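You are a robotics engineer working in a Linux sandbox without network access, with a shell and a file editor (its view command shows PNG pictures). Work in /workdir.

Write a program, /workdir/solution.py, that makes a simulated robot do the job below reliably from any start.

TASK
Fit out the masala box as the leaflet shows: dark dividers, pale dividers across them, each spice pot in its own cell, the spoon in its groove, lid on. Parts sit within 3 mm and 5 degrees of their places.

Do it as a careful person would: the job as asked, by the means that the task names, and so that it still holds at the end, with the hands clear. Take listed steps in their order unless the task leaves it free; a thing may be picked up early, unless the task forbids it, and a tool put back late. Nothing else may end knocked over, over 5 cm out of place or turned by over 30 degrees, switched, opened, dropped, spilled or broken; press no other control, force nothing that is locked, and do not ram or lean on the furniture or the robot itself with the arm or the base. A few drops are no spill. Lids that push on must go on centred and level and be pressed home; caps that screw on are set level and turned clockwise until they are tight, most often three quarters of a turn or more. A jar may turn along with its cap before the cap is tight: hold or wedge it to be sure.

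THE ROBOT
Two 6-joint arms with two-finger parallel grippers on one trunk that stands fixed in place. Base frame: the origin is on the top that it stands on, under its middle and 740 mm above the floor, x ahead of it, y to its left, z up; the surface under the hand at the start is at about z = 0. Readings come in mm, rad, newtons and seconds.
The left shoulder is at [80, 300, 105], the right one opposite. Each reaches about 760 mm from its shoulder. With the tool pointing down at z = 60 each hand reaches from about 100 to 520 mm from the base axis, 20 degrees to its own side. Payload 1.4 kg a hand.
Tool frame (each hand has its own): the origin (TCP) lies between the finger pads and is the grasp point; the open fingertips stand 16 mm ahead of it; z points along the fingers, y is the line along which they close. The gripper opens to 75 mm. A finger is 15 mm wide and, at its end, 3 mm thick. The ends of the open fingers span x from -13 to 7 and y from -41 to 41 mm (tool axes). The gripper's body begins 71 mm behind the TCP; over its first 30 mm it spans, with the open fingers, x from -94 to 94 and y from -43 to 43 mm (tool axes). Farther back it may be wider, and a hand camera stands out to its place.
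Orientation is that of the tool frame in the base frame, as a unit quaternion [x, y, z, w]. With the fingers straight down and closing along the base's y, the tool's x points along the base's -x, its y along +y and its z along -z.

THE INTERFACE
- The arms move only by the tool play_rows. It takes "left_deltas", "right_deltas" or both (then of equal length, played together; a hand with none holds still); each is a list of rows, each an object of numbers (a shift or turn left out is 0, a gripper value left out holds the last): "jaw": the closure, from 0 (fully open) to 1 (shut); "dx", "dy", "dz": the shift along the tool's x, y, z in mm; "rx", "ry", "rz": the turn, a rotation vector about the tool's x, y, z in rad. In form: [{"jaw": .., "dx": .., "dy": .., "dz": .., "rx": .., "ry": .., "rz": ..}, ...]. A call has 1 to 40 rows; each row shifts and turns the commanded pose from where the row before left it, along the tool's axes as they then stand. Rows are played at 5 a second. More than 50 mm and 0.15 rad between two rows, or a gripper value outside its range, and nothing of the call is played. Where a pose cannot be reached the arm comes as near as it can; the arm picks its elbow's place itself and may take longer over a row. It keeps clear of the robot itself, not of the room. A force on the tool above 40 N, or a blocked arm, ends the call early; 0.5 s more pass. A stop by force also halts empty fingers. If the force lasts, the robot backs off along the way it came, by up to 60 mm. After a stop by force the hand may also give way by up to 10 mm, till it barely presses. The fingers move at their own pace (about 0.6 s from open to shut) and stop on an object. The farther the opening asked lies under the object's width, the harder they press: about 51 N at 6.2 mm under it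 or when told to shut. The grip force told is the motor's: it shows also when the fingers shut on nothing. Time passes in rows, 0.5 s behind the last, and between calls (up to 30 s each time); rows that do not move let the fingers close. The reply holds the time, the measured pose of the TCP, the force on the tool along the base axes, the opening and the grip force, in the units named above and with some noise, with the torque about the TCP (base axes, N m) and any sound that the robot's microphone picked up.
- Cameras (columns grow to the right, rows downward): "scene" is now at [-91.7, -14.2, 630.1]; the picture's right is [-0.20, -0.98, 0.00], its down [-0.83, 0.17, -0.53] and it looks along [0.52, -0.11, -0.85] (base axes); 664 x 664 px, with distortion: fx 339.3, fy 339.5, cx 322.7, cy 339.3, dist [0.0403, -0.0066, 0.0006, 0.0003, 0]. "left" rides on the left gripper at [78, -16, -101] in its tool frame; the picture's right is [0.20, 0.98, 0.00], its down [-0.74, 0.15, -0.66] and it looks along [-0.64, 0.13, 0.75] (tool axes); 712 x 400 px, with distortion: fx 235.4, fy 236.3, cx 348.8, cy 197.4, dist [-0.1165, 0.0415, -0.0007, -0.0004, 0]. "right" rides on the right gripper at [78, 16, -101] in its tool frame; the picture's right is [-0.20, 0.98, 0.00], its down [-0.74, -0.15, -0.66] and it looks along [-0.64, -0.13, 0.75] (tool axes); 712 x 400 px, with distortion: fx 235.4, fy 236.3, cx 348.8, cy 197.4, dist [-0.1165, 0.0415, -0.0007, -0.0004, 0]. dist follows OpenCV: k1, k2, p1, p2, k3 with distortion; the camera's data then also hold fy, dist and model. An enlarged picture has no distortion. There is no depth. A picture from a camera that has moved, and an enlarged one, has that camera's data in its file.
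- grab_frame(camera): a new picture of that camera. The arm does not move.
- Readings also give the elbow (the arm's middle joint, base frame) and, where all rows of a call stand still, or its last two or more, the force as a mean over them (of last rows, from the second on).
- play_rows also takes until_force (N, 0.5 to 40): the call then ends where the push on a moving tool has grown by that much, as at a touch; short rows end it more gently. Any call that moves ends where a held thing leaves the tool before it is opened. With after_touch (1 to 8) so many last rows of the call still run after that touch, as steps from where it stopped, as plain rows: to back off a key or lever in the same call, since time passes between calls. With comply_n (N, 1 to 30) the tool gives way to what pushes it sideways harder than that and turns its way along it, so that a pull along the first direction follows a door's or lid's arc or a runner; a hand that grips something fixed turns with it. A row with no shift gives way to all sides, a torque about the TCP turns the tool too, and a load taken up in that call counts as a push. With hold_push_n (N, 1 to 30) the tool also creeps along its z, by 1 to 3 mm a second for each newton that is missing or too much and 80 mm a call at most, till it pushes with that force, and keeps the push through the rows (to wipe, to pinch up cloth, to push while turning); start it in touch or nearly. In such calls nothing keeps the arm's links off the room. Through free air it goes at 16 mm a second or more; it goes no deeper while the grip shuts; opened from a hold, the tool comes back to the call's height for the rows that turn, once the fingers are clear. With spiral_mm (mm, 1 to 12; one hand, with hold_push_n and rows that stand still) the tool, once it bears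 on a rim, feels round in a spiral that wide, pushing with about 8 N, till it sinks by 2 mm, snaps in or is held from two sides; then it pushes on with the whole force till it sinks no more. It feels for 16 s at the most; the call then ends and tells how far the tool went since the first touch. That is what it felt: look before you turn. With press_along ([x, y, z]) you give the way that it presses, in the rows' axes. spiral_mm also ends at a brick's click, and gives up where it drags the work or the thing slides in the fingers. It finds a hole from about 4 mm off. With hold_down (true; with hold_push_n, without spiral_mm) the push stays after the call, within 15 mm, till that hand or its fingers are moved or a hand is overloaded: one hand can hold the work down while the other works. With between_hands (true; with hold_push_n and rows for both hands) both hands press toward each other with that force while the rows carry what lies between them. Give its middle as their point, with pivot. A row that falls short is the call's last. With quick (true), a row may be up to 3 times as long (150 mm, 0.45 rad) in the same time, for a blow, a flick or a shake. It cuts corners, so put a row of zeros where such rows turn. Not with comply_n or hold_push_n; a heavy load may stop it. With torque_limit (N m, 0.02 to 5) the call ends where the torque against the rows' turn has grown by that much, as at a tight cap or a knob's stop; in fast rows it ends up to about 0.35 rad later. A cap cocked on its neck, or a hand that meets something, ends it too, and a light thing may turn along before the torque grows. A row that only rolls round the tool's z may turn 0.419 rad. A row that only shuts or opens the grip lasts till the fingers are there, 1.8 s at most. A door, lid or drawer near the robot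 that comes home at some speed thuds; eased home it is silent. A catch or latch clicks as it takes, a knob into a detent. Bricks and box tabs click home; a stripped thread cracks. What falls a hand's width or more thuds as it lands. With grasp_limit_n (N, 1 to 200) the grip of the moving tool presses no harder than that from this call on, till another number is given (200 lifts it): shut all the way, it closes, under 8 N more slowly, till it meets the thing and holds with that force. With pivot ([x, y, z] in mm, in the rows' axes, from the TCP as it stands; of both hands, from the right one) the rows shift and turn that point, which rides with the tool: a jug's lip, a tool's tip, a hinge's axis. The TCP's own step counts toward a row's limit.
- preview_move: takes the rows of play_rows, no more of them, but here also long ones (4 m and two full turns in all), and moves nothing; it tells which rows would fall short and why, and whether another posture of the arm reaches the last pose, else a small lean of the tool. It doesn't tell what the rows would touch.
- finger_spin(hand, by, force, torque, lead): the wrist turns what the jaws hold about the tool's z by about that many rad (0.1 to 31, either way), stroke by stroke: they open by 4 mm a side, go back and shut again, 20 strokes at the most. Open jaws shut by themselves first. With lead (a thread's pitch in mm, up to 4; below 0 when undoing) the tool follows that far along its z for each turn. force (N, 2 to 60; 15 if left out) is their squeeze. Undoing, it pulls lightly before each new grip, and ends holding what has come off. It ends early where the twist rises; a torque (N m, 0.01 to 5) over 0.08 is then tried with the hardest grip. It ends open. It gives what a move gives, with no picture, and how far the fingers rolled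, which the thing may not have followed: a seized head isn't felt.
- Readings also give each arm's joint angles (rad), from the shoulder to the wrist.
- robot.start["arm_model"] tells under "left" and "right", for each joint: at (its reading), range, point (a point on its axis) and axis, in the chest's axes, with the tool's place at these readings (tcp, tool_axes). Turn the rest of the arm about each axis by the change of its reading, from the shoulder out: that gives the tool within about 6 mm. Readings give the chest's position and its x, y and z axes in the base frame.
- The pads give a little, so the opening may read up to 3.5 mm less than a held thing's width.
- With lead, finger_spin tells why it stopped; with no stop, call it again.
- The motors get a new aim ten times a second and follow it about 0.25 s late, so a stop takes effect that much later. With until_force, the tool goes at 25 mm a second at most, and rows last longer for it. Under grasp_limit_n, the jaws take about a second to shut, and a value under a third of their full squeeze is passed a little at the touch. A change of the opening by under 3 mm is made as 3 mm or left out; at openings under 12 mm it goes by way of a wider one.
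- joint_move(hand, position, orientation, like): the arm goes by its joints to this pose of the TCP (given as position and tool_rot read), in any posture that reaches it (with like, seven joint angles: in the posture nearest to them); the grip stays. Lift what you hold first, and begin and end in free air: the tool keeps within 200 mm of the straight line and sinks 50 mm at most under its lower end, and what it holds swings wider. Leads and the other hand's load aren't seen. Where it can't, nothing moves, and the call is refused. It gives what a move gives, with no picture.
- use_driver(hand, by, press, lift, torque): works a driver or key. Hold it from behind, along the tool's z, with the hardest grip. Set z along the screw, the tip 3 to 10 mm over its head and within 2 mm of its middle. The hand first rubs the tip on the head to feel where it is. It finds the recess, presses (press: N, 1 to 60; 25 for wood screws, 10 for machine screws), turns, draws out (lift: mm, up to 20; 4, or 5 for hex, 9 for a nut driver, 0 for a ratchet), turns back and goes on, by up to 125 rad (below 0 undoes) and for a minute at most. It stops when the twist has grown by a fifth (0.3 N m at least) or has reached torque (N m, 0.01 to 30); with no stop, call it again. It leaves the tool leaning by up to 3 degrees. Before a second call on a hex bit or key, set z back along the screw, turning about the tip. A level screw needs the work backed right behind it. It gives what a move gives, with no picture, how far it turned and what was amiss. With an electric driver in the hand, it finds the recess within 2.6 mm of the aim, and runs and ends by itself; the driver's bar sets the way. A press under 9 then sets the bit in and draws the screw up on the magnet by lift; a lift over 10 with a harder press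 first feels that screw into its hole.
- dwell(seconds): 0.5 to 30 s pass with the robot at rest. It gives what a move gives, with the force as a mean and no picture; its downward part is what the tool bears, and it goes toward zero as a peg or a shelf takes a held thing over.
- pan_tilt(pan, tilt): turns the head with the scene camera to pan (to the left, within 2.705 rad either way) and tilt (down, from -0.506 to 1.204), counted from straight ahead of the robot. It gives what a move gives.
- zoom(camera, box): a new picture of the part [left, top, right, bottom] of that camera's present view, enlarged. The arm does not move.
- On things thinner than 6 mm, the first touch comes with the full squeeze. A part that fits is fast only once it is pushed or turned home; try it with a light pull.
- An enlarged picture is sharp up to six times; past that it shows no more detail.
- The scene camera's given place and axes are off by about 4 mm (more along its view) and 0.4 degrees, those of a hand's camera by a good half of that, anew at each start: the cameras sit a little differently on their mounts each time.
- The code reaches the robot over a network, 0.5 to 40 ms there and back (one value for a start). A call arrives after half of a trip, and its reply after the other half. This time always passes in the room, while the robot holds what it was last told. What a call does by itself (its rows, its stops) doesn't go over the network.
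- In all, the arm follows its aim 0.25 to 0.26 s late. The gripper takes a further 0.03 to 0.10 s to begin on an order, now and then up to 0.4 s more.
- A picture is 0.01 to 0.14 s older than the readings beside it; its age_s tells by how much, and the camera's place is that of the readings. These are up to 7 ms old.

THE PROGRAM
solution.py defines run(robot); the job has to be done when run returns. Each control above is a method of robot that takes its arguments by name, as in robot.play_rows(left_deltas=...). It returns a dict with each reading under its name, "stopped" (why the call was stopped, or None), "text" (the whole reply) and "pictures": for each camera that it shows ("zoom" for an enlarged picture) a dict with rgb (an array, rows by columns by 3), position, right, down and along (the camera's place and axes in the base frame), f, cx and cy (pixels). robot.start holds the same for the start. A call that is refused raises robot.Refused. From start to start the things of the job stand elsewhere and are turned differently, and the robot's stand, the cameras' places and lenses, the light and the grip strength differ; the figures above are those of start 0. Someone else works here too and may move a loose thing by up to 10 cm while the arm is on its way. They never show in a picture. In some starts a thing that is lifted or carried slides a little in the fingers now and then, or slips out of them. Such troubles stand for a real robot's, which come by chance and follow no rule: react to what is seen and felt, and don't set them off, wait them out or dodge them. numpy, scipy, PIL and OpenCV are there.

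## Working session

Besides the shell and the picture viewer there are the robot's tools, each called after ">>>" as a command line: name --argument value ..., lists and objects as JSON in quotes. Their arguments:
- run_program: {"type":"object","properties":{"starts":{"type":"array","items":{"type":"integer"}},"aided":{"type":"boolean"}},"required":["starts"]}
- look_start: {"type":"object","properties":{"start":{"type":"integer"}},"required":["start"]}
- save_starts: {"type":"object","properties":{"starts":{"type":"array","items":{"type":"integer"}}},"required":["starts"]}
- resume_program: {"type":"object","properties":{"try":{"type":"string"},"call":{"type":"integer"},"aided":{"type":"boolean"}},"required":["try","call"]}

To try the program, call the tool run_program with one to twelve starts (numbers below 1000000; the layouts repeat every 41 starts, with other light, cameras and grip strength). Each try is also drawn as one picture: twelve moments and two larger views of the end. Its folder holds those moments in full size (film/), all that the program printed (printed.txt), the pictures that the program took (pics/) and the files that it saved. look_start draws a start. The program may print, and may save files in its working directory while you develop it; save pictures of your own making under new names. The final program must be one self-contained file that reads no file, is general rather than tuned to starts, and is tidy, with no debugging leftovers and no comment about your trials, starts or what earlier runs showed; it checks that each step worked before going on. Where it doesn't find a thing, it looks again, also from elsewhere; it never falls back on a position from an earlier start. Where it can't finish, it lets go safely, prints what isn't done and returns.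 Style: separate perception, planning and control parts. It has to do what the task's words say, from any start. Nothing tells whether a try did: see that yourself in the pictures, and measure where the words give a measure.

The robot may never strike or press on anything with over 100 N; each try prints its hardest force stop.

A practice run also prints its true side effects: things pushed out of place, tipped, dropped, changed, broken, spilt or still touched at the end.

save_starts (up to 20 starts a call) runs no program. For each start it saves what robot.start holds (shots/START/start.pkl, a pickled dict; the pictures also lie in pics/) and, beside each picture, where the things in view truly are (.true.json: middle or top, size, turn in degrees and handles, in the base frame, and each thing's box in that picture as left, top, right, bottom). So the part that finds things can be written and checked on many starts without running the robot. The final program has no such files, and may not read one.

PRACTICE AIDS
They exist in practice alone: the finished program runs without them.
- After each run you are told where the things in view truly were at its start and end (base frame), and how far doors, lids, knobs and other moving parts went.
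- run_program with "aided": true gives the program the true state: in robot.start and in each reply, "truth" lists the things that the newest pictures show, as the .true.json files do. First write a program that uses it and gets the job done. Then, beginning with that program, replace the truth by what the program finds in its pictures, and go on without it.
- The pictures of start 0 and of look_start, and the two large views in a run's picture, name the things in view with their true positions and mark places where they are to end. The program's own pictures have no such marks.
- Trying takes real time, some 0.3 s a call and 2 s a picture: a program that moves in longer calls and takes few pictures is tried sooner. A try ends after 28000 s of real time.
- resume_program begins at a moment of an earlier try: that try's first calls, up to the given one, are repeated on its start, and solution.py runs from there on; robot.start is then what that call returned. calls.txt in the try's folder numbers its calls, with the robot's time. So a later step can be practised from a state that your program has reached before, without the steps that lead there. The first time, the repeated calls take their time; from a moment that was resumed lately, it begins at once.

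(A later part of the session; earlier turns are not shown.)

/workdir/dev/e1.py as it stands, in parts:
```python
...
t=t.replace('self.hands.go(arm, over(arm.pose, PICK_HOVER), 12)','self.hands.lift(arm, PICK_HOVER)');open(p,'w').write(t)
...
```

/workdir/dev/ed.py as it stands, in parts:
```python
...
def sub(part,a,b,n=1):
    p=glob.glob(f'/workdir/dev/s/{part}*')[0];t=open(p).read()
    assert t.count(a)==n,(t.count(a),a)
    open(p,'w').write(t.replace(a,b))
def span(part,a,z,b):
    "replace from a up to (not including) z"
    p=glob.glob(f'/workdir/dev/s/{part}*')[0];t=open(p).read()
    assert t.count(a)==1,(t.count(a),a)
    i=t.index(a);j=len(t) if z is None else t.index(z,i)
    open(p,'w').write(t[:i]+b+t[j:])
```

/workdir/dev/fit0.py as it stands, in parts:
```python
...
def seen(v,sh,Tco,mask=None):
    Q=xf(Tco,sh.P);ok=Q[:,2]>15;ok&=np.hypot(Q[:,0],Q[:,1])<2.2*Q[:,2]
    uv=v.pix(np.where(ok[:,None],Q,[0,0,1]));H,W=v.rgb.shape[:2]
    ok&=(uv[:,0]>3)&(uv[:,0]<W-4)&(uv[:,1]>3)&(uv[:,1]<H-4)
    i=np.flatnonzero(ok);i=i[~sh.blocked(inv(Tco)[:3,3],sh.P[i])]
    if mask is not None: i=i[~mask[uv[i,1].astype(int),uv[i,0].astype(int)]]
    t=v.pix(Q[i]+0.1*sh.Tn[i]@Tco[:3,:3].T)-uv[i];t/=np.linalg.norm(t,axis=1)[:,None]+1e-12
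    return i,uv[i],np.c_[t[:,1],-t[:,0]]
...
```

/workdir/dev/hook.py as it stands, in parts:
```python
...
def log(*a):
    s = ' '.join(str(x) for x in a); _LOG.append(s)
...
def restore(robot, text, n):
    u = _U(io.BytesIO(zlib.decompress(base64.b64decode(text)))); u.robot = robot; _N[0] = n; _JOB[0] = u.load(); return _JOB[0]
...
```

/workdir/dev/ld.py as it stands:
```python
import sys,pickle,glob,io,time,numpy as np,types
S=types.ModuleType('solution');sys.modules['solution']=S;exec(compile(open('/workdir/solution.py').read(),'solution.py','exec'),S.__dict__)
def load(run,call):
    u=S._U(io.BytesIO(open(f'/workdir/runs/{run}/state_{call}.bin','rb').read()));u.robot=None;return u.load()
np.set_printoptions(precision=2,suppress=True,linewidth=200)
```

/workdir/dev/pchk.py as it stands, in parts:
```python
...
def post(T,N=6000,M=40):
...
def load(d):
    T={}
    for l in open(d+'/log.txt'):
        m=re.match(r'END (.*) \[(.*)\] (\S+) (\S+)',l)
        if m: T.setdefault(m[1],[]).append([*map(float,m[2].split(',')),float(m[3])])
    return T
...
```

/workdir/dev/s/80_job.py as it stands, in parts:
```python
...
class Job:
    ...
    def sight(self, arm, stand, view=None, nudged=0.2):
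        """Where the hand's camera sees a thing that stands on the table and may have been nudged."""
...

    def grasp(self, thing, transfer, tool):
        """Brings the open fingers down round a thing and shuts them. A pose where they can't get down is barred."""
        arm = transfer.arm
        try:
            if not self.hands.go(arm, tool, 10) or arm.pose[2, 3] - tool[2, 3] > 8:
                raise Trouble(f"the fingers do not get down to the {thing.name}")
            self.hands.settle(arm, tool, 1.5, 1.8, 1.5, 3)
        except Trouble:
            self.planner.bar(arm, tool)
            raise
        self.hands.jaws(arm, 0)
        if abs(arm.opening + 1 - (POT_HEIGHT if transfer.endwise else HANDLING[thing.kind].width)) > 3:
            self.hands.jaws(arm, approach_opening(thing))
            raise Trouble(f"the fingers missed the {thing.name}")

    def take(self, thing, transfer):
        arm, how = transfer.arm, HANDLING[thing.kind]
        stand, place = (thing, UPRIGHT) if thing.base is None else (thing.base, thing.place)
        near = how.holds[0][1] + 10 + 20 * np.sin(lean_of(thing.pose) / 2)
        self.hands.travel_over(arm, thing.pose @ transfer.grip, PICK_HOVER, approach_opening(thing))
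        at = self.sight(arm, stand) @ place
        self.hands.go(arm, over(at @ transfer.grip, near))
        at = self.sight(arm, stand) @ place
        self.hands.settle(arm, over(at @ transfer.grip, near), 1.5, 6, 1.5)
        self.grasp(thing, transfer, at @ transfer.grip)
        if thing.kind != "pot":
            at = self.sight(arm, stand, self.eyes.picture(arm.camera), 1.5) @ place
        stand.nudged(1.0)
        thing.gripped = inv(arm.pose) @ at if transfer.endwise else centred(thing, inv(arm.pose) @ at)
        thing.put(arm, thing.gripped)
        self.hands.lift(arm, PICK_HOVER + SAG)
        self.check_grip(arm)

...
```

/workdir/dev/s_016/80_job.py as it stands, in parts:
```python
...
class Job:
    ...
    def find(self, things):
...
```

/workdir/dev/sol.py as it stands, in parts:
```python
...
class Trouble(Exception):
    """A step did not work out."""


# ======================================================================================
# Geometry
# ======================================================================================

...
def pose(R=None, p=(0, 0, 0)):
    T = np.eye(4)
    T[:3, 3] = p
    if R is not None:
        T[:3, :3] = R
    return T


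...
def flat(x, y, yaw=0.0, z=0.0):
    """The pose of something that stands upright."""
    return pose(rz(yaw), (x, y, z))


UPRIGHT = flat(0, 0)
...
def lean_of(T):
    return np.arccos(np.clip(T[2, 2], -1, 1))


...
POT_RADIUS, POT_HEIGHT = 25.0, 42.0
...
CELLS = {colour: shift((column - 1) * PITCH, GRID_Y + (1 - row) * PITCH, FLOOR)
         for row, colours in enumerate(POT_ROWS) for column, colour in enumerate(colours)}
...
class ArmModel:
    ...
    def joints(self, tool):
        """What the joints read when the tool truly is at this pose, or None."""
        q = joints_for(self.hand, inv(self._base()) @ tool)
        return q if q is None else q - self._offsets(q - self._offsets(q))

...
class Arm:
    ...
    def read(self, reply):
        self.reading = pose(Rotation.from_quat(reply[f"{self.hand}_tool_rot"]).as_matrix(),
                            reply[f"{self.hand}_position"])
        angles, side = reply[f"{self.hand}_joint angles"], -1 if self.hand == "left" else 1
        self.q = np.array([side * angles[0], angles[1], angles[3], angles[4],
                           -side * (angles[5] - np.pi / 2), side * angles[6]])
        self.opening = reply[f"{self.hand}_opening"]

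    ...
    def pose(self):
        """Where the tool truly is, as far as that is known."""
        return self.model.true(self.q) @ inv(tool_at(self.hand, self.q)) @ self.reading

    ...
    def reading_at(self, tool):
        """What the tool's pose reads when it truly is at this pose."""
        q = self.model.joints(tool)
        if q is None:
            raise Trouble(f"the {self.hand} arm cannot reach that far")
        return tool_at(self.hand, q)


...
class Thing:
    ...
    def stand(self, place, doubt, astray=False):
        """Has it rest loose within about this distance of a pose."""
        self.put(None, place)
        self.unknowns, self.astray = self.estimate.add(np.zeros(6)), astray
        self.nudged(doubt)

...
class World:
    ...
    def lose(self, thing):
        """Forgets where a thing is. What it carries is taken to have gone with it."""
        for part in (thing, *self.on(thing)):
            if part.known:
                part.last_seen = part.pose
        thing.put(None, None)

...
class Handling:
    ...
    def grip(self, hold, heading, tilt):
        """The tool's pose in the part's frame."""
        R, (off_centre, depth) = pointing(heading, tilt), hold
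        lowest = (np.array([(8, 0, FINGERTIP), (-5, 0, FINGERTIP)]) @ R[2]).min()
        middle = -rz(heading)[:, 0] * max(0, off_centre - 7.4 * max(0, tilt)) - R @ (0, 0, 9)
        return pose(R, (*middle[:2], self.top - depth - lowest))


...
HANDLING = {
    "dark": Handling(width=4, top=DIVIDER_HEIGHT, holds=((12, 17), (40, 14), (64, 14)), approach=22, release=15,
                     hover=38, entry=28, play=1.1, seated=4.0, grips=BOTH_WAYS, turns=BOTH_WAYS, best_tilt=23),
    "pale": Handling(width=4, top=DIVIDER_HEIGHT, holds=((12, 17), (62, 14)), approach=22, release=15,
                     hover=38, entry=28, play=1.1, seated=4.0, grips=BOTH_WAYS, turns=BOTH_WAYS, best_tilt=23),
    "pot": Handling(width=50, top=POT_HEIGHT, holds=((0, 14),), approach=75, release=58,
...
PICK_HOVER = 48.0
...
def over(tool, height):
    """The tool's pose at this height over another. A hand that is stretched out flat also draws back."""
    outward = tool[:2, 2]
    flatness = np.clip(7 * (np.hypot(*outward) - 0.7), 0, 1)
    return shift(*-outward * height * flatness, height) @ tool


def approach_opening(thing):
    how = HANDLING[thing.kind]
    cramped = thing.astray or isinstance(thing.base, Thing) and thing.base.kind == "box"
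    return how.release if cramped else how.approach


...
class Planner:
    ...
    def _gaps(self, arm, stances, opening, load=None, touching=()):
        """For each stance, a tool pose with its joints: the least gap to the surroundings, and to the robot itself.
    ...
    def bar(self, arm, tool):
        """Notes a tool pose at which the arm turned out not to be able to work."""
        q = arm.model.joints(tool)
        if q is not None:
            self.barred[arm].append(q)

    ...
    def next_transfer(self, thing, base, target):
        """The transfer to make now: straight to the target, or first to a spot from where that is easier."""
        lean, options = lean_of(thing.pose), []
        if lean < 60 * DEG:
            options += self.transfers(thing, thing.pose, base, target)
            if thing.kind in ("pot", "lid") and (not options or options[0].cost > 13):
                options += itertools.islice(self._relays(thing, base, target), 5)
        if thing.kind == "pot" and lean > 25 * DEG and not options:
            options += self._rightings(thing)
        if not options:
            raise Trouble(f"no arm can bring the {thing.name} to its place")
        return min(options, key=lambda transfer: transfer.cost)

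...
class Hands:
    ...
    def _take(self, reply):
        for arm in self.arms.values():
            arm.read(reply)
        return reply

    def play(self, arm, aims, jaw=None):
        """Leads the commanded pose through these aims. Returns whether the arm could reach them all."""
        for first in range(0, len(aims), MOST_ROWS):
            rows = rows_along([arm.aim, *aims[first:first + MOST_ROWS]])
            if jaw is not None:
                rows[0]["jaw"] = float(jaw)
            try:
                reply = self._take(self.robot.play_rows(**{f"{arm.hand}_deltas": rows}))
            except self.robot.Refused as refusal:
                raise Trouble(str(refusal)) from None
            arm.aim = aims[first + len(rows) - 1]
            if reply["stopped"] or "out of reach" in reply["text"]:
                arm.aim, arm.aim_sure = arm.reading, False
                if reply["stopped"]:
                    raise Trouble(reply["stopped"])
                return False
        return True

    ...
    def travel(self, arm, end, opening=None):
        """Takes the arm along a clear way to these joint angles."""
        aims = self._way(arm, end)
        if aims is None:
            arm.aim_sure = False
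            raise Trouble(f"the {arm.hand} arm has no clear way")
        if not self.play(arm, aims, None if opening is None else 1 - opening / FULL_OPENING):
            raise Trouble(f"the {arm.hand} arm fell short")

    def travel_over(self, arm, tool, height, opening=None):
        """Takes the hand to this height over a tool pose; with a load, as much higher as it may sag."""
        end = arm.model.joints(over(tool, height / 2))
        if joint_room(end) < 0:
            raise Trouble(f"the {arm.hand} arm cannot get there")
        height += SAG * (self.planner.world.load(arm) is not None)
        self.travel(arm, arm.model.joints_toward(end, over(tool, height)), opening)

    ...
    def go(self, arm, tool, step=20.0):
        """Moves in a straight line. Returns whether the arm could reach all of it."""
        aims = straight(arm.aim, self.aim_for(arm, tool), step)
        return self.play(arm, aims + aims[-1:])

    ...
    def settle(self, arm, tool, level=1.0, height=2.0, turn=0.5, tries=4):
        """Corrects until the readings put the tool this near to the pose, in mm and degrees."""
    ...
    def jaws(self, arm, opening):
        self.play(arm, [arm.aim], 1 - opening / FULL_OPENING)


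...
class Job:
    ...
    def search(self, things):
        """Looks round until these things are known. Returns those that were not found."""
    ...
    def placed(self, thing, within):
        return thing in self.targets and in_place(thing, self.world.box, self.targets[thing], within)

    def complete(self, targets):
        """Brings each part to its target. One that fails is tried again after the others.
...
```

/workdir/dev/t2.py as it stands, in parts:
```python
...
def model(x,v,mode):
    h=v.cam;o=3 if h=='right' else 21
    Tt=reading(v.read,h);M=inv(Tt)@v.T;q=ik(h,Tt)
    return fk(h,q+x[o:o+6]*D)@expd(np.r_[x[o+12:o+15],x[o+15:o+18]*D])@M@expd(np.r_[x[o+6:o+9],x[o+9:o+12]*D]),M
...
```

```bash
cd /workdir/dev; n=$(grep -n "TROUBLE" ../runs/035_start421/log.txt | head -1 | cut -d: -f1); sed -n "$((n-14)),$((n+30))p" ../runs/035_start421/log.txt | cut -c1-420; sed -n '/^2[0-9][0-9] /p' ../runs/034_start412/calls.txt | awk '$2>215 && $2<345' | awk '{printf "%s:%s:%s ", $1,$2,substr($4,1,5)}'
```

```text
#282 t=0.0 preview_move ok
#283 t=0.0 preview_move ok
>> take yellow pot [right tilt 0 cost 4.7]
#284 t=0.0 preview_move ok
#285 t=230.6 play_rows r n=28 jaw=[0.0]  p=[ 164.9 -385.4   93.7] F=[ 0.9 -0.9  2.7] op=74.9 g=0.1
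#286 t=0.0 zoom ['right', [197, 44, 475, 200]]
   fit214 POT sc=0.74 n=259 moved=[-20.1  10.5  -0.   -0.7   0.   -0. ] at=[ 139.8 -369.    -0.    -0.1    0.7]
#287 t=231.6 play_rows r n=3 jaw=[]  p=[ 144.2 -377.9   70.3] F=[ 2.  -0.7  1.7] op=74.9 g=0.1 TXT right hand out of reach, approached as far as the arm can: row 2 (row 2: the arm would meet the robot's body; short by 3.0 mm and 0.0 rad)
#288 t=0.0 zoom ['right', [177, 44, 487, 218]]
   fit215 POT sc=0.78 n=259 moved=[-0.3 -0.6  0.2 -0.8  0.1 -0. ] at=[ 139.8 -369.8    0.2   -0.1    0.8]
#289 t=232.7 play_rows r n=2 jaw=[]  p=[ 144.2 -377.7   70.4] F=[ 1.7 -0.7  0.4] op=74.9 g=0.1
#290 t=233.6 play_rows r n=2 jaw=[]  p=[ 144.2 -377.7   70.3] F=[ 1.9 -0.8  1.1] op=74.9 g=0.1
#291 t=234.5 play_rows r n=2 jaw=[]  p=[ 144.2 -377.7   70.3] F=[ 1.9 -0.4  1. ] op=74.9 g=0.0
#292 t=235.3 play_rows r n=2 jaw=[]  p=[ 144.2 -377.7   70.3] F=[ 0.9 -0.2  1. ] op=74.9 g=0.1 TXT right hand out of reach, approached as far as the arm can: row 1 (row 1: the arm would meet the robot's body; short by 3.0 mm and 0.017 rad)
!! TROUBLE the right arm fell short
>> back_off 
#293 t=236.6 play_rows r n=4 jaw=[]  p=[ 144.2 -377.9   97.4] F=[ 0.5  0.5 -1.6] op=74.9 g=0.0
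>> take_stock 
>> park 
#294 t=237.3 joint_move 
#295 t=0.0 preview_move ok
#296 t=243.7 play_rows r n=29 jaw=[]  p=[ 315.2 -298.4  506.7] F=[ 0.   3.9 -3.2] op=74.9 g=0.0
#297 t=0.0 grab_frame ['scene']
#298 t=0.0 zoom ['scene', [269, 220, 401, 352]]
   fit216 BOX+4 sc=0.80 n=1500 moved=[ 0.   0.1  0.1  0.  -0.   0. ] at=[ 371.2 -260.5    0.1  -92.5    0. ]
#299 t=0.0 zoom ['scene', [346, 169, 488, 310]]
   fit217 LID sc=0.72 n=1097 moved=[-1.9  1.3  1.   0.1  0.1 -0. ] at=[ 419.2 -537.1    1.     8.5    0.1]
#300 t=0.0 zoom ['scene', [203, 263, 313, 373]]
   fit218 RACK sc=0.74 n=464 moved=[ 0.9 -0.7 -0.9 -0.  -0.   0.4] at=[350.4 -49.7  -0.9  -5.5   0. ]
#301 t=0.0 zoom ['scene', [304, 275, 414, 386]]
   fit219 SPOON_REST+1 sc=0.65 n=472 moved=[ 0.1 -0.  -0.2  0.  -0.  -0. ] at=[ 213.3 -262.3   -0.2  -98.8    0. ]
#302 t=0.0 zoom ['scene', [132, 376, 242, 487]]
   fit220 POT sc=0.76 n=272 moved=[ 1.   0.6 -2.5 -0.  -0.  -0. ] at=[134.3 157.2  -2.5  -0.    0. ]
#303 t=0.0 zoom ['scene', [410, 247, 521, 358]]
   fit221 POT sc=0.80 n=274 moved=[ 0.8 -1.7 -2.4  0.1  0.   0. ] at=[ 176.8 -535.1   -2.4    0.     0.1]
#304 t=0.0 zoom ['scene', [180, 335, 291, 445]]
   fit222 POT sc=0.73 n=272 moved=[ 0.8  0.2 -2.1 -0.   0.  -0. ] at=[179.9  48.8  -2.1   0.    0. ]
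#305 t=0.0 zoom ['scene', [229, 337, 339, 448]]
   fit223 POT sc=0.67 n=271 moved=[ 1.  -0.1 -2.   0.  -0.  -0. ] at=[133. -44.  -2.  -0.   0.]
#306 t=0.0 zoom ['scene', [283, 309, 394, 420]]
   fit224 POT sc=0.76 n=272 moved=[ 0.6 -0.4 -1.7  0.   0.   0. ] at=[ 147.4 -174.9   -1.7    0.     0.1]
#307 t=0.0 zoom ['scene', [144, 287, 255, 398]]
   fit225 POT sc=0.80 n=273 moved=[ 1.7  0.5 -2.8 -0.   0.1 -0. ] at=[324.8  94.8  -2.8  -0.    0.1]
#308 t=0.0 zoom ['scene', [124, 206, 235, 316]]
   fit226 POT sc=0.79 n=274 moved=[ 2.1  0.3 -2.3 -0.   0.1 -0. ] at=[598.9  90.3  -2.3   0.    0.1]
248:215.7:play_ 249:215.7:grab_ 250:215.7:zoom 251:219.2:play_ 252:219.2:grab_ 253:219.2:zoom 254:222.0:play_ 255:222.0:grab_ 256:222.1:zoom 257:223.2:play_ 258:224.9:play_ 259:224.9:grab_ 260:225.4:previ 261:230.3:play_ 262:230.3:grab_ 263:230.4:zoom 264:231.3:previ 265:231.3:previ 266:231.4:previ 267:236.3:play_ 268:236.3:zoom 269:237.5:play_ 270:237.5:zoom 271:239.0:play_ 272:240.4:play_ 273:242.5:play_ 274:243.2:joint 275:243.3:previ 276:248.5:play_ 277:248.5:grab_ 278:248.6:zoom 279:248.8:zoom 280:248.9:zoom 281:249.1:zoom 282:249.2:zoom 283:249.3:zoom 284:249.4:zoom 285:249.5:zoom 286:249.6:zoom 287:249.7:zoom 288:249.9:zoom 289:249.9:zoom 290:253.1:zoom 291:253.8:previ 292:253.9:previ 293:253.9:previ 294:259.0:play_ 295:259.7:joint 296:259.8:previ 297:264.5:play_ 298:264.5:grab_ 299:264.6:zoom 
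```

```bash
cd /workdir/dev; cat > x4.py <<'E'
import glob,re,numpy as np
from pchk import post,load
np.set_printoptions(precision=1,suppress=True,linewidth=200)
rows=[]
for d in sorted(glob.glob('/workdir/runs/02[89]_*')+glob.glob('/workdir/runs/03[0125]_*')):
    T=load(d)
    if 'wooden masala box' not in T or not any('spice spoon' in k for k in T): continue
    o,p=post(T);t=open(d+'/log.txt').read();i=t.rfind('>> take spoon');s=t[i:]
    def last(tag):
        m=re.findall(tag+r' \[(.*?)\]',s[:s.find('>> bring lid')]);return np.array(m[-1].split(),float) if m else np.full(6,np.nan)
    c,ins,rev=last('centre'),last('inspect spoon'),last('review spoon')
    rows.append((d[-12:],o['spoon'][0],c,ins,rev,t.count('>> take spoon'),re.search(r'take spoon \[(.*?) cost',s)[1]))
E_=np.array([r[1] for r in rows]);C=np.array([r[2][:2] for r in rows]);I=np.array([r[3][:2] for r in rows]);R=np.array([r[4][:2] for r in rows])
print(len(rows),'err mean',E_.mean(0),'sd',E_.std(0),'retakes',sum(r[5]>1 for r in rows))
print('centre',np.nanmean(C,0),np.nanstd(C,0),'err-centre',np.nanmean(E_-C,0),np.nanstd(E_-C,0))
print('err-inspect',np.nanmean(E_-I,0),np.nanstd(E_-I,0),' err-(insp+rev)',np.nanmean(E_-I-R,0),np.nanstd(E_-I-R,0),'err-blend',np.nanmean(E_-I-.6*R,0),np.nanstd(E_-I-.6*R,0))
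for r in sorted(rows,key=lambda r:-np.linalg.norm(r[1]))[:10]: print(r[0],r[1],'c',r[2][:3],'insp',r[3][:2],'rev',r[3][:2]+r[4][:2],r[5],r[6])
E
python3 x4.py
```

```text
62 err mean [-0.3  0.5] sd [0.6 0.7] retakes 2
centre [0.  0.2] [0.7 0.5] err-centre [-0.3  0.3] [0.8 0.4]
err-inspect [-0.2  0.5] [0.5 0.4]  err-(insp+rev) [-0.   1.1] [0.4 0.5] err-blend [-0.1  0.9] [0.4 0.4]
028_start136 [-0.2  2.3] c [-0.1  0.8  1.3] insp [-0.2  0.7] rev [-0.6  0.2] 1 right tilt 0
035_start412 [1.1 1.6] c [0.5 0.9 1.9] insp [1.6 0.2] rev [1.3 0.1] 1 left tilt 0
031_start250 [-1.   1.6] c [-0.7  0.8 -0.4] insp [-1.1  0.8] rev [-0.9  0.5] 1 right tilt 0
032_start269 [-1.7  0.5] c [-1.   0.1 -0.2] insp [-1. -0.] rev [-1.3 -0.6] 1 right tilt 0
029_start191 [-1.2  1.3] c [ 0.3  1.1 -0.7] insp [-0.7  0.3] rev [-0.7 -0.3] 1 left tilt 0
032_start264 [-1.1  1.2] c [-0.2  0.9 -0.8] insp [-0.6  0.1] rev [-0.6 -0.2] 1 left tilt 0
032_start273 [-1.1  1.2] c [-0.7  0.5 -0.2] insp [-1.7  0.2] rev [-1.6 -0.3] 1 left tilt 0
032_start268 [0.5 1.5] c [ 0.9  0.5 -0.3] insp [0.8 0.3] rev [ 0.4 -0.2] 1 right tilt 0
031_start261 [-0.6 -1.5] c [-0.3 -0.8 -0.2] insp [ 0.1 -1. ] rev [ 0.5 -1.2] 1 left tilt -10
029_start198 [-0.9  1.2] c [-0.6  0.8  1.6] insp [-0.6  0.6] rev [-1.1  0.2] 1 right tilt 0
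```

```bash
cd /workdir/runs/034_start412; ls pics/*.png | wc -l; ls pics/*.png | tail -42 | tr '\n' ' '; tail -75 calls.txt | awk '{printf "%s:%s:%s ", $1,$2,substr($4,1,4)}'; echo; sed -n '300,440p' calls.txt | grep -v zoom | awk '{printf "%s:%s:%s ", $1,$2,substr($4,1,4)}'; cat /workdir/dev/mont.py
```

```text
463
pics/833_zoom.png pics/835_zoom.png pics/838_left.png pics/842_left.png pics/843_zoom.png pics/845_left.png pics/846_zoom.png pics/848_left.png pics/849_zoom.png pics/851_left.png pics/852_zoom.png pics/854_left.png pics/855_zoom.png pics/857_left.png pics/858_zoom.png pics/860_left.png pics/861_zoom.png pics/863_left.png pics/864_zoom.png pics/866_left.png pics/867_zoom.png pics/870_left.png pics/871_zoom.png pics/875_scene.png pics/876_zoom.png pics/880_right.png pics/884_right.png pics/888_right.png pics/893_right.png pics/895_right.png pics/899_right.png pics/903_right.png pics/905_right.png pics/907_right.png pics/909_right.png pics/911_right.png pics/914_right.png pics/916_right.png pics/918_right.png pics/921_right.png pics/924_scene.png pics/925_zoom.png 803:679.1:zoom 804:680.2:play 805:680.2:grab 806:680.3:zoom 807:682.0:play 808:682.0:grab 809:682.0:zoom 810:684.0:play 811:684.0:grab 812:684.0:zoom 813:685.1:play 814:685.1:grab 815:685.1:zoom 816:686.5:play 817:686.5:grab 818:686.6:zoom 819:687.8:play 820:687.8:grab 821:687.8:zoom 822:688.9:play 823:690.5:play 824:690.5:grab 825:690.6:zoom 826:690.8:prev 827:696.3:play 828:696.3:grab 829:696.3:zoom 830:697.2:prev 831:697.3:prev 832:702.0:play 833:702.0:grab 834:702.4:prev 835:702.4:prev 836:704.8:play 837:704.8:grab 838:705.0:prev 839:705.1:prev 840:709.2:play 841:709.2:grab 842:709.7:prev 843:709.7:prev 844:709.7:prev 845:713.8:play 846:713.8:grab 847:715.0:play 848:715.0:grab 849:716.1:play 850:717.4:play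 851:718.3:play 852:718.3:grab 853:720.4:play 854:720.6:prev 855:724.9:play 856:724.9:grab 857:726.3:play 858:726.3:grab 859:727.6:play 860:727.6:grab 861:729.8:play 862:729.8:grab 863:731.4:play 864:731.4:grab 865:733.8:play 866:733.8:grab 867:737.4:play 868:737.4:grab 869:739.3:play 870:739.3:grab 871:740.9:play 872:742.5:play 873:742.5:grab 874:743.2:prev 875:749.1:play 876:749.1:grab 877:749.1:zoom 
312:267.1:prev 313:267.1:prev 314:267.2:prev 315:267.3:prev 316:267.3:prev 317:272.6:play 318:273.4:play 319:274.1:join 320:274.1:prev 321:279.0:play 322:279.0:grab 336:281.3:prev 337:281.3:prev 338:281.4:prev 339:281.4:prev 340:281.5:prev 341:286.8:play 343:287.7:play 345:288.5:play 346:289.2:play 347:290.0:join 348:290.0:prev 349:290.1:prev 350:295.4:play 351:295.4:grab 365:297.8:prev 366:297.8:prev 367:297.9:prev 368:297.9:prev 369:298.0:prev 370:303.3:play 372:304.1:play 374:304.9:play 375:305.7:play 376:306.4:join 377:306.4:prev 378:306.5:prev 379:311.8:play 380:311.8:grab 394:314.3:prev 395:314.3:prev 396:314.4:prev 397:314.5:prev 398:314.5:prev 399:319.8:play 401:320.7:play 403:321.5:play 404:322.2:play 405:322.9:join 406:323.0:prev 407:323.0:prev 408:328.3:play 409:328.3:grab 423:330.7:prev 424:330.7:prev 425:330.8:prev 426:330.9:prev 427:330.9:prev 428:336.2:play 430:337.1:play 432:337.9:play 433:338.6:play 434:339.3:join 435:339.4:prev 436:344.3:play 437:344.3:grab import pickle,numpy as np,cv2,sys
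ims=[]
for s in map(int,sys.argv[2:]):
    d=pickle.load(open(f'shots/{s}/start.pkl','rb'))
    im=cv2.resize(d['pictures']['scene']['rgb'],(664,664))
    im=im.copy();cv2.putText(im,str(s),(5,30),0,1,(255,255,0),2)
    ims.append(im)
rows=[np.hstack(ims[i:i+3]) for i in range(0,len(ims),3)]
cv2.imwrite(sys.argv[1],np.vstack(rows)[:,:,::-1])
```

```bash
cd /workdir/runs/034_start412; python3 -c "
import cv2,numpy as np
n=['849_zoom','855_zoom','861_zoom','867_zoom','871_zoom','876_zoom']
ims=[cv2.imread(f'pics/{x}.png') for x in n]
ims=[cv2.resize(i,(712,400)) if i.shape[0]!=i.shape[1] else cv2.resize(i[230:603],(712,400)) for i in ims]
for i,x in zip(ims,n): cv2.putText(i,x,(5,25),0,.8,(0,255,255),2)
cv2.imwrite('/workdir/dev/m1.png',np.vstack([np.hstack(ims[i:i+2]) for i in (0,2,4)]))"
```

```text
(no output)
```

View /workdir/dev/m1.png

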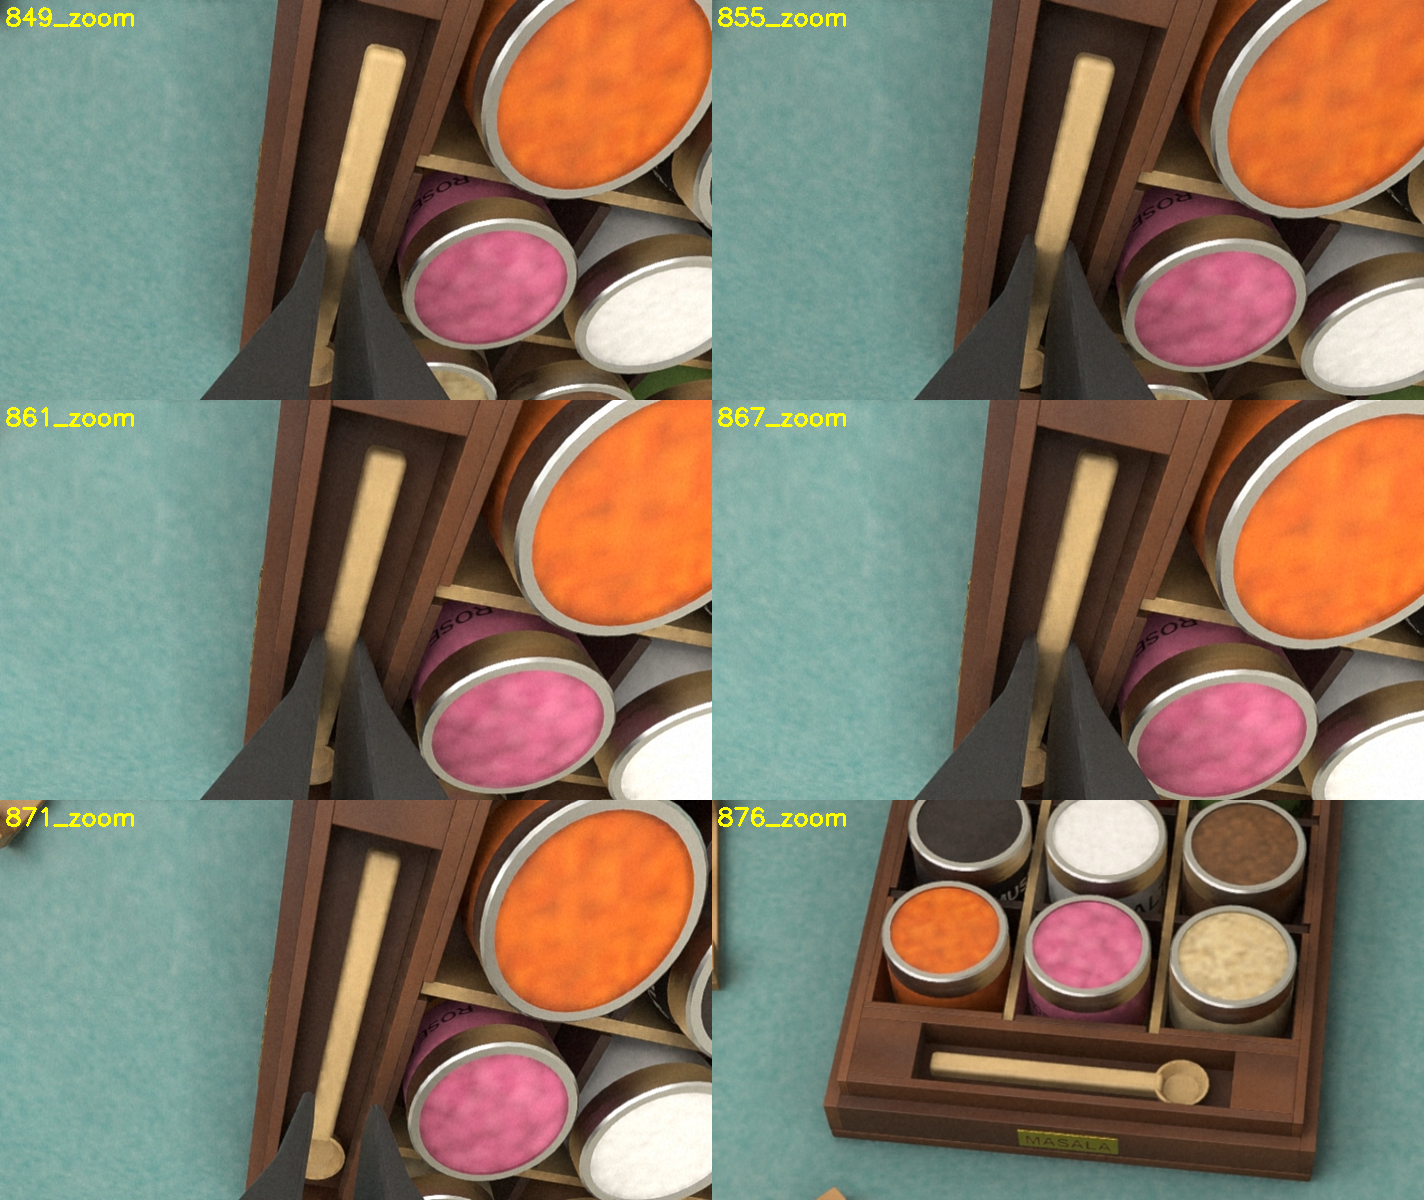

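```bash
cd /workdir/dev; grep "== checkpoint" ../runs/035_start412/log.txt | sed -n 5p; ls ../runs/034_start412/pics/3[0-4]*.png | tr '\n' ' ' | sed 's#../runs/034_start412/pics/##g'; cat > x5.py <<'E'
from ld import *
import re
n=int(re.search(r'checkpoint call (\d+) yellow',open('/workdir/runs/035_start412/log.txt').read())[1])
job=load('035_start412',n);W=job.world;P=job.planner;pot=W.pots['yellow']
for x,y in ((170,293),(160,293),(150,293),(142,293),(135,293),(150,260),(135,240),(150,330)):
    pot.stand(S.flat(x,y),1)
    for a in P.barred: P.barred[a]=[]
    out=[]
    for k in range(5):
        try: t=P.next_transfer(pot,W.box,S.CELLS['yellow'])
        except S.Trouble as e: out.append('none');break
        T=pot.pose@t.grip;a=t.arm
        st=[(at,a.model.joints(at)) for at in (T,S.over(T,16),S.over(T,48))]
        o,i=P._gaps(a,st,75,touching=(pot,None))
        out.append(f"{a.hand[0]}{'R' if t.base is None else ''} tilt {np.degrees(np.arcsin(-t.grip[2,0])):.0f} q5 {st[0][1][5]:.1f} c{t.cost:.1f} in {i.min():.0f}")
        P.bar(a,T)
    print(x,y,' | '.join(out))
E
python3 x5.py
```

```text
== checkpoint call 200 yellow pot
300_zoom.png 308_scene.png 309_zoom.png 310_zoom.png 311_zoom.png 312_zoom.png 313_zoom.png 314_zoom.png 315_zoom.png 316_zoom.png 317_zoom.png 318_zoom.png 319_zoom.png 320_zoom.png 321_zoom.png 330_scene.png 331_zoom.png 332_zoom.png 333_zoom.png 334_zoom.png 335_zoom.png 336_zoom.png 337_zoom.png 338_zoom.png 339_zoom.png 340_zoom.png 341_zoom.png 342_zoom.png 343_zoom.png 170 293 l tilt 0 q5 -0.6 c7.9 in 8 | l tilt -20 q5 0.6 c12.2 in 6 | l tilt -20 q5 -0.3 c12.9 in 20 | l tilt 0 q5 -0.4 c18.3 in 4 | l tilt -20 q5 0.5 c19.0 in 6
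160 293 l tilt -10 q5 -0.5 c10.1 in 7 | l tilt -20 q5 -0.2 c15.9 in 4 | rR tilt 47 q5 -0.6 c21.9 in 5 | l tilt -20 q5 -0.4 c23.5 in 6 | l tilt -20 q5 -0.3 c30.6 in 12
150 293 l tilt -20 q5 -0.3 c12.8 in 6 | rR tilt 52 q5 -0.9 c30.9 in 4 | rR tilt 56 q5 -0.9 c39.3 in 4 | none
142 293 none
135 293 none
150 260 l tilt -10 q5 -0.4 c10.1 in 7 | l tilt -20 q5 -0.2 c17.8 in 7 | rR tilt 42 q5 -0.6 c18.2 in 11 | rR tilt 42 q5 -0.4 c22.7 in 4 | rR tilt 47 q5 -0.9 c23.9 in 25
135 240 l tilt -10 q5 -0.4 c10.3 in 6 | rR tilt 36 q5 -0.6 c16.6 in 5 | l tilt -20 q5 -0.2 c17.9 in 6 | rR tilt 42 q5 -0.4 c20.3 in 8 | rR tilt 36 q5 -0.9 c22.4 in 10
150 330 l tilt -10 q5 -0.4 c11.4 in 5 | l tilt -20 q5 -0.3 c22.3 in 6 | l tilt -20 q5 -0.2 c29.3 in 5 | none
```

```bash
cd /workdir/dev; cat rp.py mk.py; cat > x6.py <<'E'
from ed import *
sub('10','''    """A step did not work out."""
''','''    """A step did not work out."""


class Hindered(Trouble):
    """An arm did not get where it was to go."""
''')
sub('70','''raise Trouble(reply["stopped"])''','''raise Hindered(reply["stopped"])''')
sub('70','''raise Trouble(f"the {arm.hand} arm has no clear way")''','''raise Hindered(f"the {arm.hand} arm has no clear way")''')
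sub('70','''raise Trouble(f"the {arm.hand} arm fell short")''','''raise Hindered(f"the {arm.hand} arm fell short")''',2)
sub('70','''raise Trouble(f"the {arm.hand} arm cannot get there")''','''raise Hindered(f"the {arm.hand} arm cannot get there")''')
sub('30','''raise Trouble(f"the {self.hand} arm cannot reach that far")''','''raise Hindered(f"the {self.hand} arm cannot reach that far")''')
span('80','    def grasp(self, thing, transfer, tool):','        if thing.kind != "pot":\n            at = self.sight','''    def approach(self, thing, transfer, stand, place):
        """Brings the open fingers down round a thing that has this place on a stand. Returns where it is seen."""
        arm, near = transfer.arm, HANDLING[thing.kind].holds[0][1] + 10 + 20 * np.sin(lean_of(thing.pose) / 2)
        self.hands.travel_over(arm, thing.pose @ transfer.grip, PICK_HOVER, approach_opening(thing))
        self.hands.go(arm, over(self.sight(arm, stand) @ place @ transfer.grip, near))
        at = self.sight(arm, stand) @ place
        tool = at @ transfer.grip
        self.hands.settle(arm, over(tool, near), 1.5, 6, 1.5)
        if not self.hands.go(arm, tool, 10) or arm.pose[2, 3] - tool[2, 3] > 8:
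            raise Hindered(f"the fingers do not get down to the {thing.name}")
        self.hands.settle(arm, tool, 1.5, 1.8, 1.5, 3)
        return at

    def grasp(self, thing, transfer):
        arm = transfer.arm
        self.hands.jaws(arm, 0)
        if abs(arm.opening + 1 - (POT_HEIGHT if transfer.endwise else HANDLING[thing.kind].width)) > 3:
            self.hands.jaws(arm, approach_opening(thing))
            raise Trouble(f"the fingers missed the {thing.name}")

    def take(self, thing, transfer):
        """Picks a thing up. A grip that the arm cannot get to is barred."""
        arm = transfer.arm
        stand, place = (thing, UPRIGHT) if thing.base is None else (thing.base, thing.place)
        try:
            at = self.approach(thing, transfer, stand, place)
        except Hindered:
            self.planner.bar(arm, thing.pose @ transfer.grip)
            raise
        self.grasp(thing, transfer)
''')
sub('60','''        if not options:
            raise Trouble(f"no arm can bring''','''        if not options:
            self.barred = {arm: [] for arm in self.barred}  # with nothing else left, they are worth another try
            raise Trouble(f"no arm can bring''')
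E
python3 x6.py; sed -n '/def approach(self/,/def lost_grip/p' s/80_job.py; python3 final.py
```

```text
# offline helpers: pictures of a run, replay, refit
import pickle,glob,json,sys,os
sys.path.insert(0,'/workdir/dev')
import sol
from sol import *
np.set_printoptions(precision=1,suppress=True,linewidth=190)
def rdir(r): return r if os.path.isdir(r) else glob.glob(f'/workdir/runs/{r}')[0]
def picfiles(run): return sorted(glob.glob(rdir(run)+'/pics/*.png'),key=lambda f:(int(f.split('/')[-1].split('_')[0]),f))
def loadpic(f):
    p=json.load(open(f[:-3]+'json'));p['rgb']=cv2.imread(f)[:,:,::-1].copy();return p
class Replay:
    class Refused(Exception): pass
    def __init__(s,run,start=None):
        s.rec=pickle.load(open(rdir(run)+'/rec.pkl','rb'));s.files=picfiles(run);s.k=0;s.p=3
        s.start=pickle.load(open(start or rdir(run)+'/start.pkl','rb'))
        s.start['pictures']={c:loadpic(f) for c,f in zip(('left','right','scene'),s.files)}
    def __getattr__(s,name):
        def call(**k):
            n,nm,kk,r=s.rec[s.k];s.k+=1
            assert nm==name,(n,nm,name)
            r=dict(r)
            if name in('zoom','grab_frame'):
                r['pictures']={'zoom' if name=='zoom' else k['camera']:loadpic(s.files[s.p])};s.p+=1
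            return r
        return call
_F={}
def fits(run):
    if run not in _F: _F[run]={f['n']:f for f in pickle.load(open(rdir(run)+'/fits.pkl','rb'))}
    return _F[run]
def views_of(run,f):
    o=[]
    for idx,cam,cov,tc in f['views']:
        v=View(loadpic(picfiles(run)[idx]),type('C',(),dict(pose=cam)),tc);v.covered=cv2.imdecode(np.frombuffer(cov,np.uint8),0);o.append(v)
    return o
def solids(L,sub={}): return [(sub.get(n) or getattr(sol,n),T) for n,T in L]
def refit(run,n,sub={},**k):
    f=fits(run)[n];a=dict(views=views_of(run,f),parts=solids(f['parts'],sub),guess=f['guess'],cov=f['cov'],others=solids(f['others'],sub),starts=f['starts']);a.update(k)
    return Fit(**a)
def stored(run,n):
    f=fits(run)[n];o=Fit.__new__(Fit);o.views=views_of(run,f);o.parts=solids(f['parts']);o.others=solids(f['others']);o.pose=f['pose'];o.random=np.random.default_rng(0);o.score=f['score'];return o
def gam(im,g=0.6): return (255*(im/255.)**g).astype(np.uint8)
def draw(fit,k=0,sc=1,crop=None,label=''):
    v=fit.views[k];im=gam(np.clip(np.exp(v.logs)-8,0,255));im[v.covered>0]=im[v.covered>0]*0.7
    im=cv2.resize(im,None,fx=sc,fy=sc,interpolation=cv2.INTER_CUBIC);P=(fit._edges(v,2500)[1]+.5)*sc-.5
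    for p in P: cv2.circle(im,tuple((p*16).astype(int)),8,(0,255,0),-1,cv2.LINE_AA,4)
    if crop and len(P):
        c=np.clip((P.min(0)+P.max(0))/2-np.array(crop)/2,0,np.maximum(np.array(im.shape[1::-1])-crop,0)).astype(int);im=im[c[1]:c[1]+crop[1],c[0]:c[0]+crop[0]].copy()
    cv2.putText(im,f'{label} {fit.score:.2f}',(5,18),0,0.55,(255,255,255),2)
    return im
def tile(ims,n,out='/workdir/dev/a.png',size=1):
    H=max(i.shape[0] for i in ims);W=max(i.shape[1] for i in ims);o=np.zeros((H*((len(ims)+n-1)//n),W*n,3),np.uint8)
    for k,i in enumerate(ims): o[k//n*H:k//n*H+i.shape[0],k%n*W:k%n*W+i.shape[1]]=i
    cv2.imwrite(out,cv2.resize(o,None,fx=size,fy=size,interpolation=cv2.INTER_AREA)[:,:,::-1])
def v6(T): return np.r_[T[:3,3],rotvec(T[:3,:3])/DEG]
def xyz(T): return np.r_[T[:3,3],yaw_of(T)/DEG,lean_of(T)/DEG]
if __name__=='__main__':   # rp.py run ncols size n n n  -> overlays in a.png
    run=sys.argv[1];tile([draw(stored(run,int(n)),label=n+fits(run)[int(n)]['name']) for n in sys.argv[4:]],int(sys.argv[2]),size=float(sys.argv[3]))
# usage: mk.py [experiment.py] [run_dir call]   -> writes /workdir/solution.py (development build)
import sys,glob,base64,zlib
src=''.join(open(f).read() for f in sorted(glob.glob('/workdir/dev/s/*.py')))
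open('/workdir/dev/sol.py','w').write(src)
out=src+open('/workdir/dev/hook.py').read()
if len(sys.argv)>1: out+='\n'+open(sys.argv[1]).read()
if len(sys.argv)>3:
    b=open(f'/workdir/runs/{sys.argv[2]}/state_{sys.argv[3]}.bin','rb').read()
    out+=f"\nSTATE={base64.b64encode(zlib.compress(b)).decode()!r},{sys.argv[3]}\n"
compile(out,'s','exec');open('/workdir/solution.py','w').write(out)
    def approach(self, thing, transfer, stand, place):
        """Brings the open fingers down round a thing that has this place on a stand. Returns where it is seen."""
        arm, near = transfer.arm, HANDLING[thing.kind].holds[0][1] + 10 + 20 * np.sin(lean_of(thing.pose) / 2)
        self.hands.travel_over(arm, thing.pose @ transfer.grip, PICK_HOVER, approach_opening(thing))
        self.hands.go(arm, over(self.sight(arm, stand) @ place @ transfer.grip, near))
        at = self.sight(arm, stand) @ place
        tool = at @ transfer.grip
        self.hands.settle(arm, over(tool, near), 1.5, 6, 1.5)
        if not self.hands.go(arm, tool, 10) or arm.pose[2, 3] - tool[2, 3] > 8:
            raise Hindered(f"the fingers do not get down to the {thing.name}")
        self.hands.settle(arm, tool, 1.5, 1.8, 1.5, 3)
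        return at

    def grasp(self, thing, transfer):
        arm = transfer.arm
        self.hands.jaws(arm, 0)
        if abs(arm.opening + 1 - (POT_HEIGHT if transfer.endwise else HANDLING[thing.kind].width)) > 3:
            self.hands.jaws(arm, approach_opening(thing))
            raise Trouble(f"the fingers missed the {thing.name}")

    def take(self, thing, transfer):
        """Picks a thing up. A grip that the arm cannot get to is barred."""
        arm = transfer.arm
        stand, place = (thing, UPRIGHT) if thing.base is None else (thing.base, thing.place)
        try:
            at = self.approach(thing, transfer, stand, place)
        except Hindered:
            self.planner.bar(arm, thing.pose @ transfer.grip)
            raise
        self.grasp(thing, transfer)
        if thing.kind != "pot":
            at = self.sight(arm, stand, self.eyes.picture(arm.camera), 1.5) @ place
        stand.nudged(1.0)
        thing.gripped = inv(arm.pose) @ at if transfer.endwise else centred(thing, inv(arm.pose) @ at)
        thing.put(arm, thing.gripped)
        self.hands.lift(arm, PICK_HOVER + SAG)
        self.check_grip(arm)

    def lost_grip(self, arm):
never used: ['run', '_']
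undefined: set()
unused in outline {'eye'}
unused in hides {'eye', 'skin'}
2345 lines
```

```bash
cd /workdir/dev; cat > e7.py <<'E'
def experiment(r):
    job = restore(r, *STATE)
    job.hands._take(r.dwell(seconds=0.5))
    for arm in job.arms.values(): arm.aim, arm.aim_sure = arm.reading, False
    pot = job.world.pots['yellow']; job.world.lose(pot); job.troubled = True
    job.complete({pot: CELLS['yellow']})
    print('placed', job.placed(pot, 3))
E
python3 mk.py e7.py 035_start412 200
```

```text
(no output)
```

>>> resume_program --try "034_start412" --call 276 --aided true

```text
start 412: the program ran to its end; ended at 388 s after 185 calls; force stops 0; side effects: none; picture: runs/036_start412/film.png
truly, at the start (base frame, mm): wooden masala box middle [387.0, 135.0, 17.0], turned -85.0 degrees; dark divider middle [348.0, 388.0, 19.0], turned 19.0 degrees; pale divider middle [366.0, 335.0, 19.0], turned 19.0 degrees; dark divider middle [357.0, 361.0, 19.0], turned 19.0 degrees; pale divider middle [375.0, 308.0, 19.0], turned 19.0 degrees; yellow turmeric pot middle [170.0, 293.0, 21.0], turned -31.0 degrees; red chilli pot middle [151.0, 491.0, 21.0], turned -130.0 degrees; green cardamom pot middle [183.0, -150.0, 21.0], turned -56.0 degrees; white salt pot middle [280.0, 585.0, 21.0], turned 166.0 degrees; brown cumin pot middle [213.0, 16.0, 21.0], turned 64.0 degrees; orange mace pot middle [97.0, 101.0, 21.0], turned 75.0 degrees; pink rose petal pot middle [583.0, 502.0, 21.0], turned -134.0 degrees; beige sesame pot middle [303.0, 484.0, 21.0], turned -87.0 degrees; little wooden spice spoon middle [199.0, 189.0, 16.0], turned -127.0 degrees; glazed masala box lid middle [473.0, -235.0, 28.0], turned -81.0 degrees; divider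 rest middle [361.0, 348.0, 8.0], turned -71.0 degrees
truly, at the end (base frame, mm): wooden masala box middle [385.0, 135.0, 17.0], turned -84.0 degrees; dark divider middle [429.0, 139.0, 19.0], turned -84.0 degrees; pale divider middle [404.0, 107.0, 19.0], turned 6.0 degrees; dark divider middle [372.0, 134.0, 19.0], turned -84.0 degrees; pale divider middle [398.0, 166.0, 19.0], turned 6.0 degrees; yellow turmeric pot middle [453.0, 200.0, 27.0], turned 28.0 degrees; red chilli pot middle [459.0, 142.0, 27.0], turned 161.0 degrees; green cardamom pot middle [464.0, 86.0, 27.0], turned -35.0 degrees; black mustard pot middle [161.0, 385.0, 21.0], turned 61.0 degrees; white salt pot middle [280.0, 585.0, 21.0], turned 166.0 degrees; brown cumin pot middle [213.0, 16.0, 21.0], turned 64.0 degrees; orange mace pot middle [97.0, 101.0, 21.0], turned 75.0 degrees; pink rose petal pot middle [583.0, 502.0, 21.0], turned -134.0 degrees; beige sesame pot middle [303.0, 484.0, 21.0], turned -87.0 degrees; little wooden spice spoon middle [199.0, 189.0, 16.0], turned -127.0 degrees; glazed masala box lid middle [473.0, -235.0, 28.0], turned -81.0 degrees
A step with the yellow pot failed: stopped in row 23 (left hand): the arm was blocked (arm near the robot's body); the commanded pose is now the measured one.
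A step with the yellow pot failed: the yellow pot does not show in its place.
placed True
calls 385 real 232s
```

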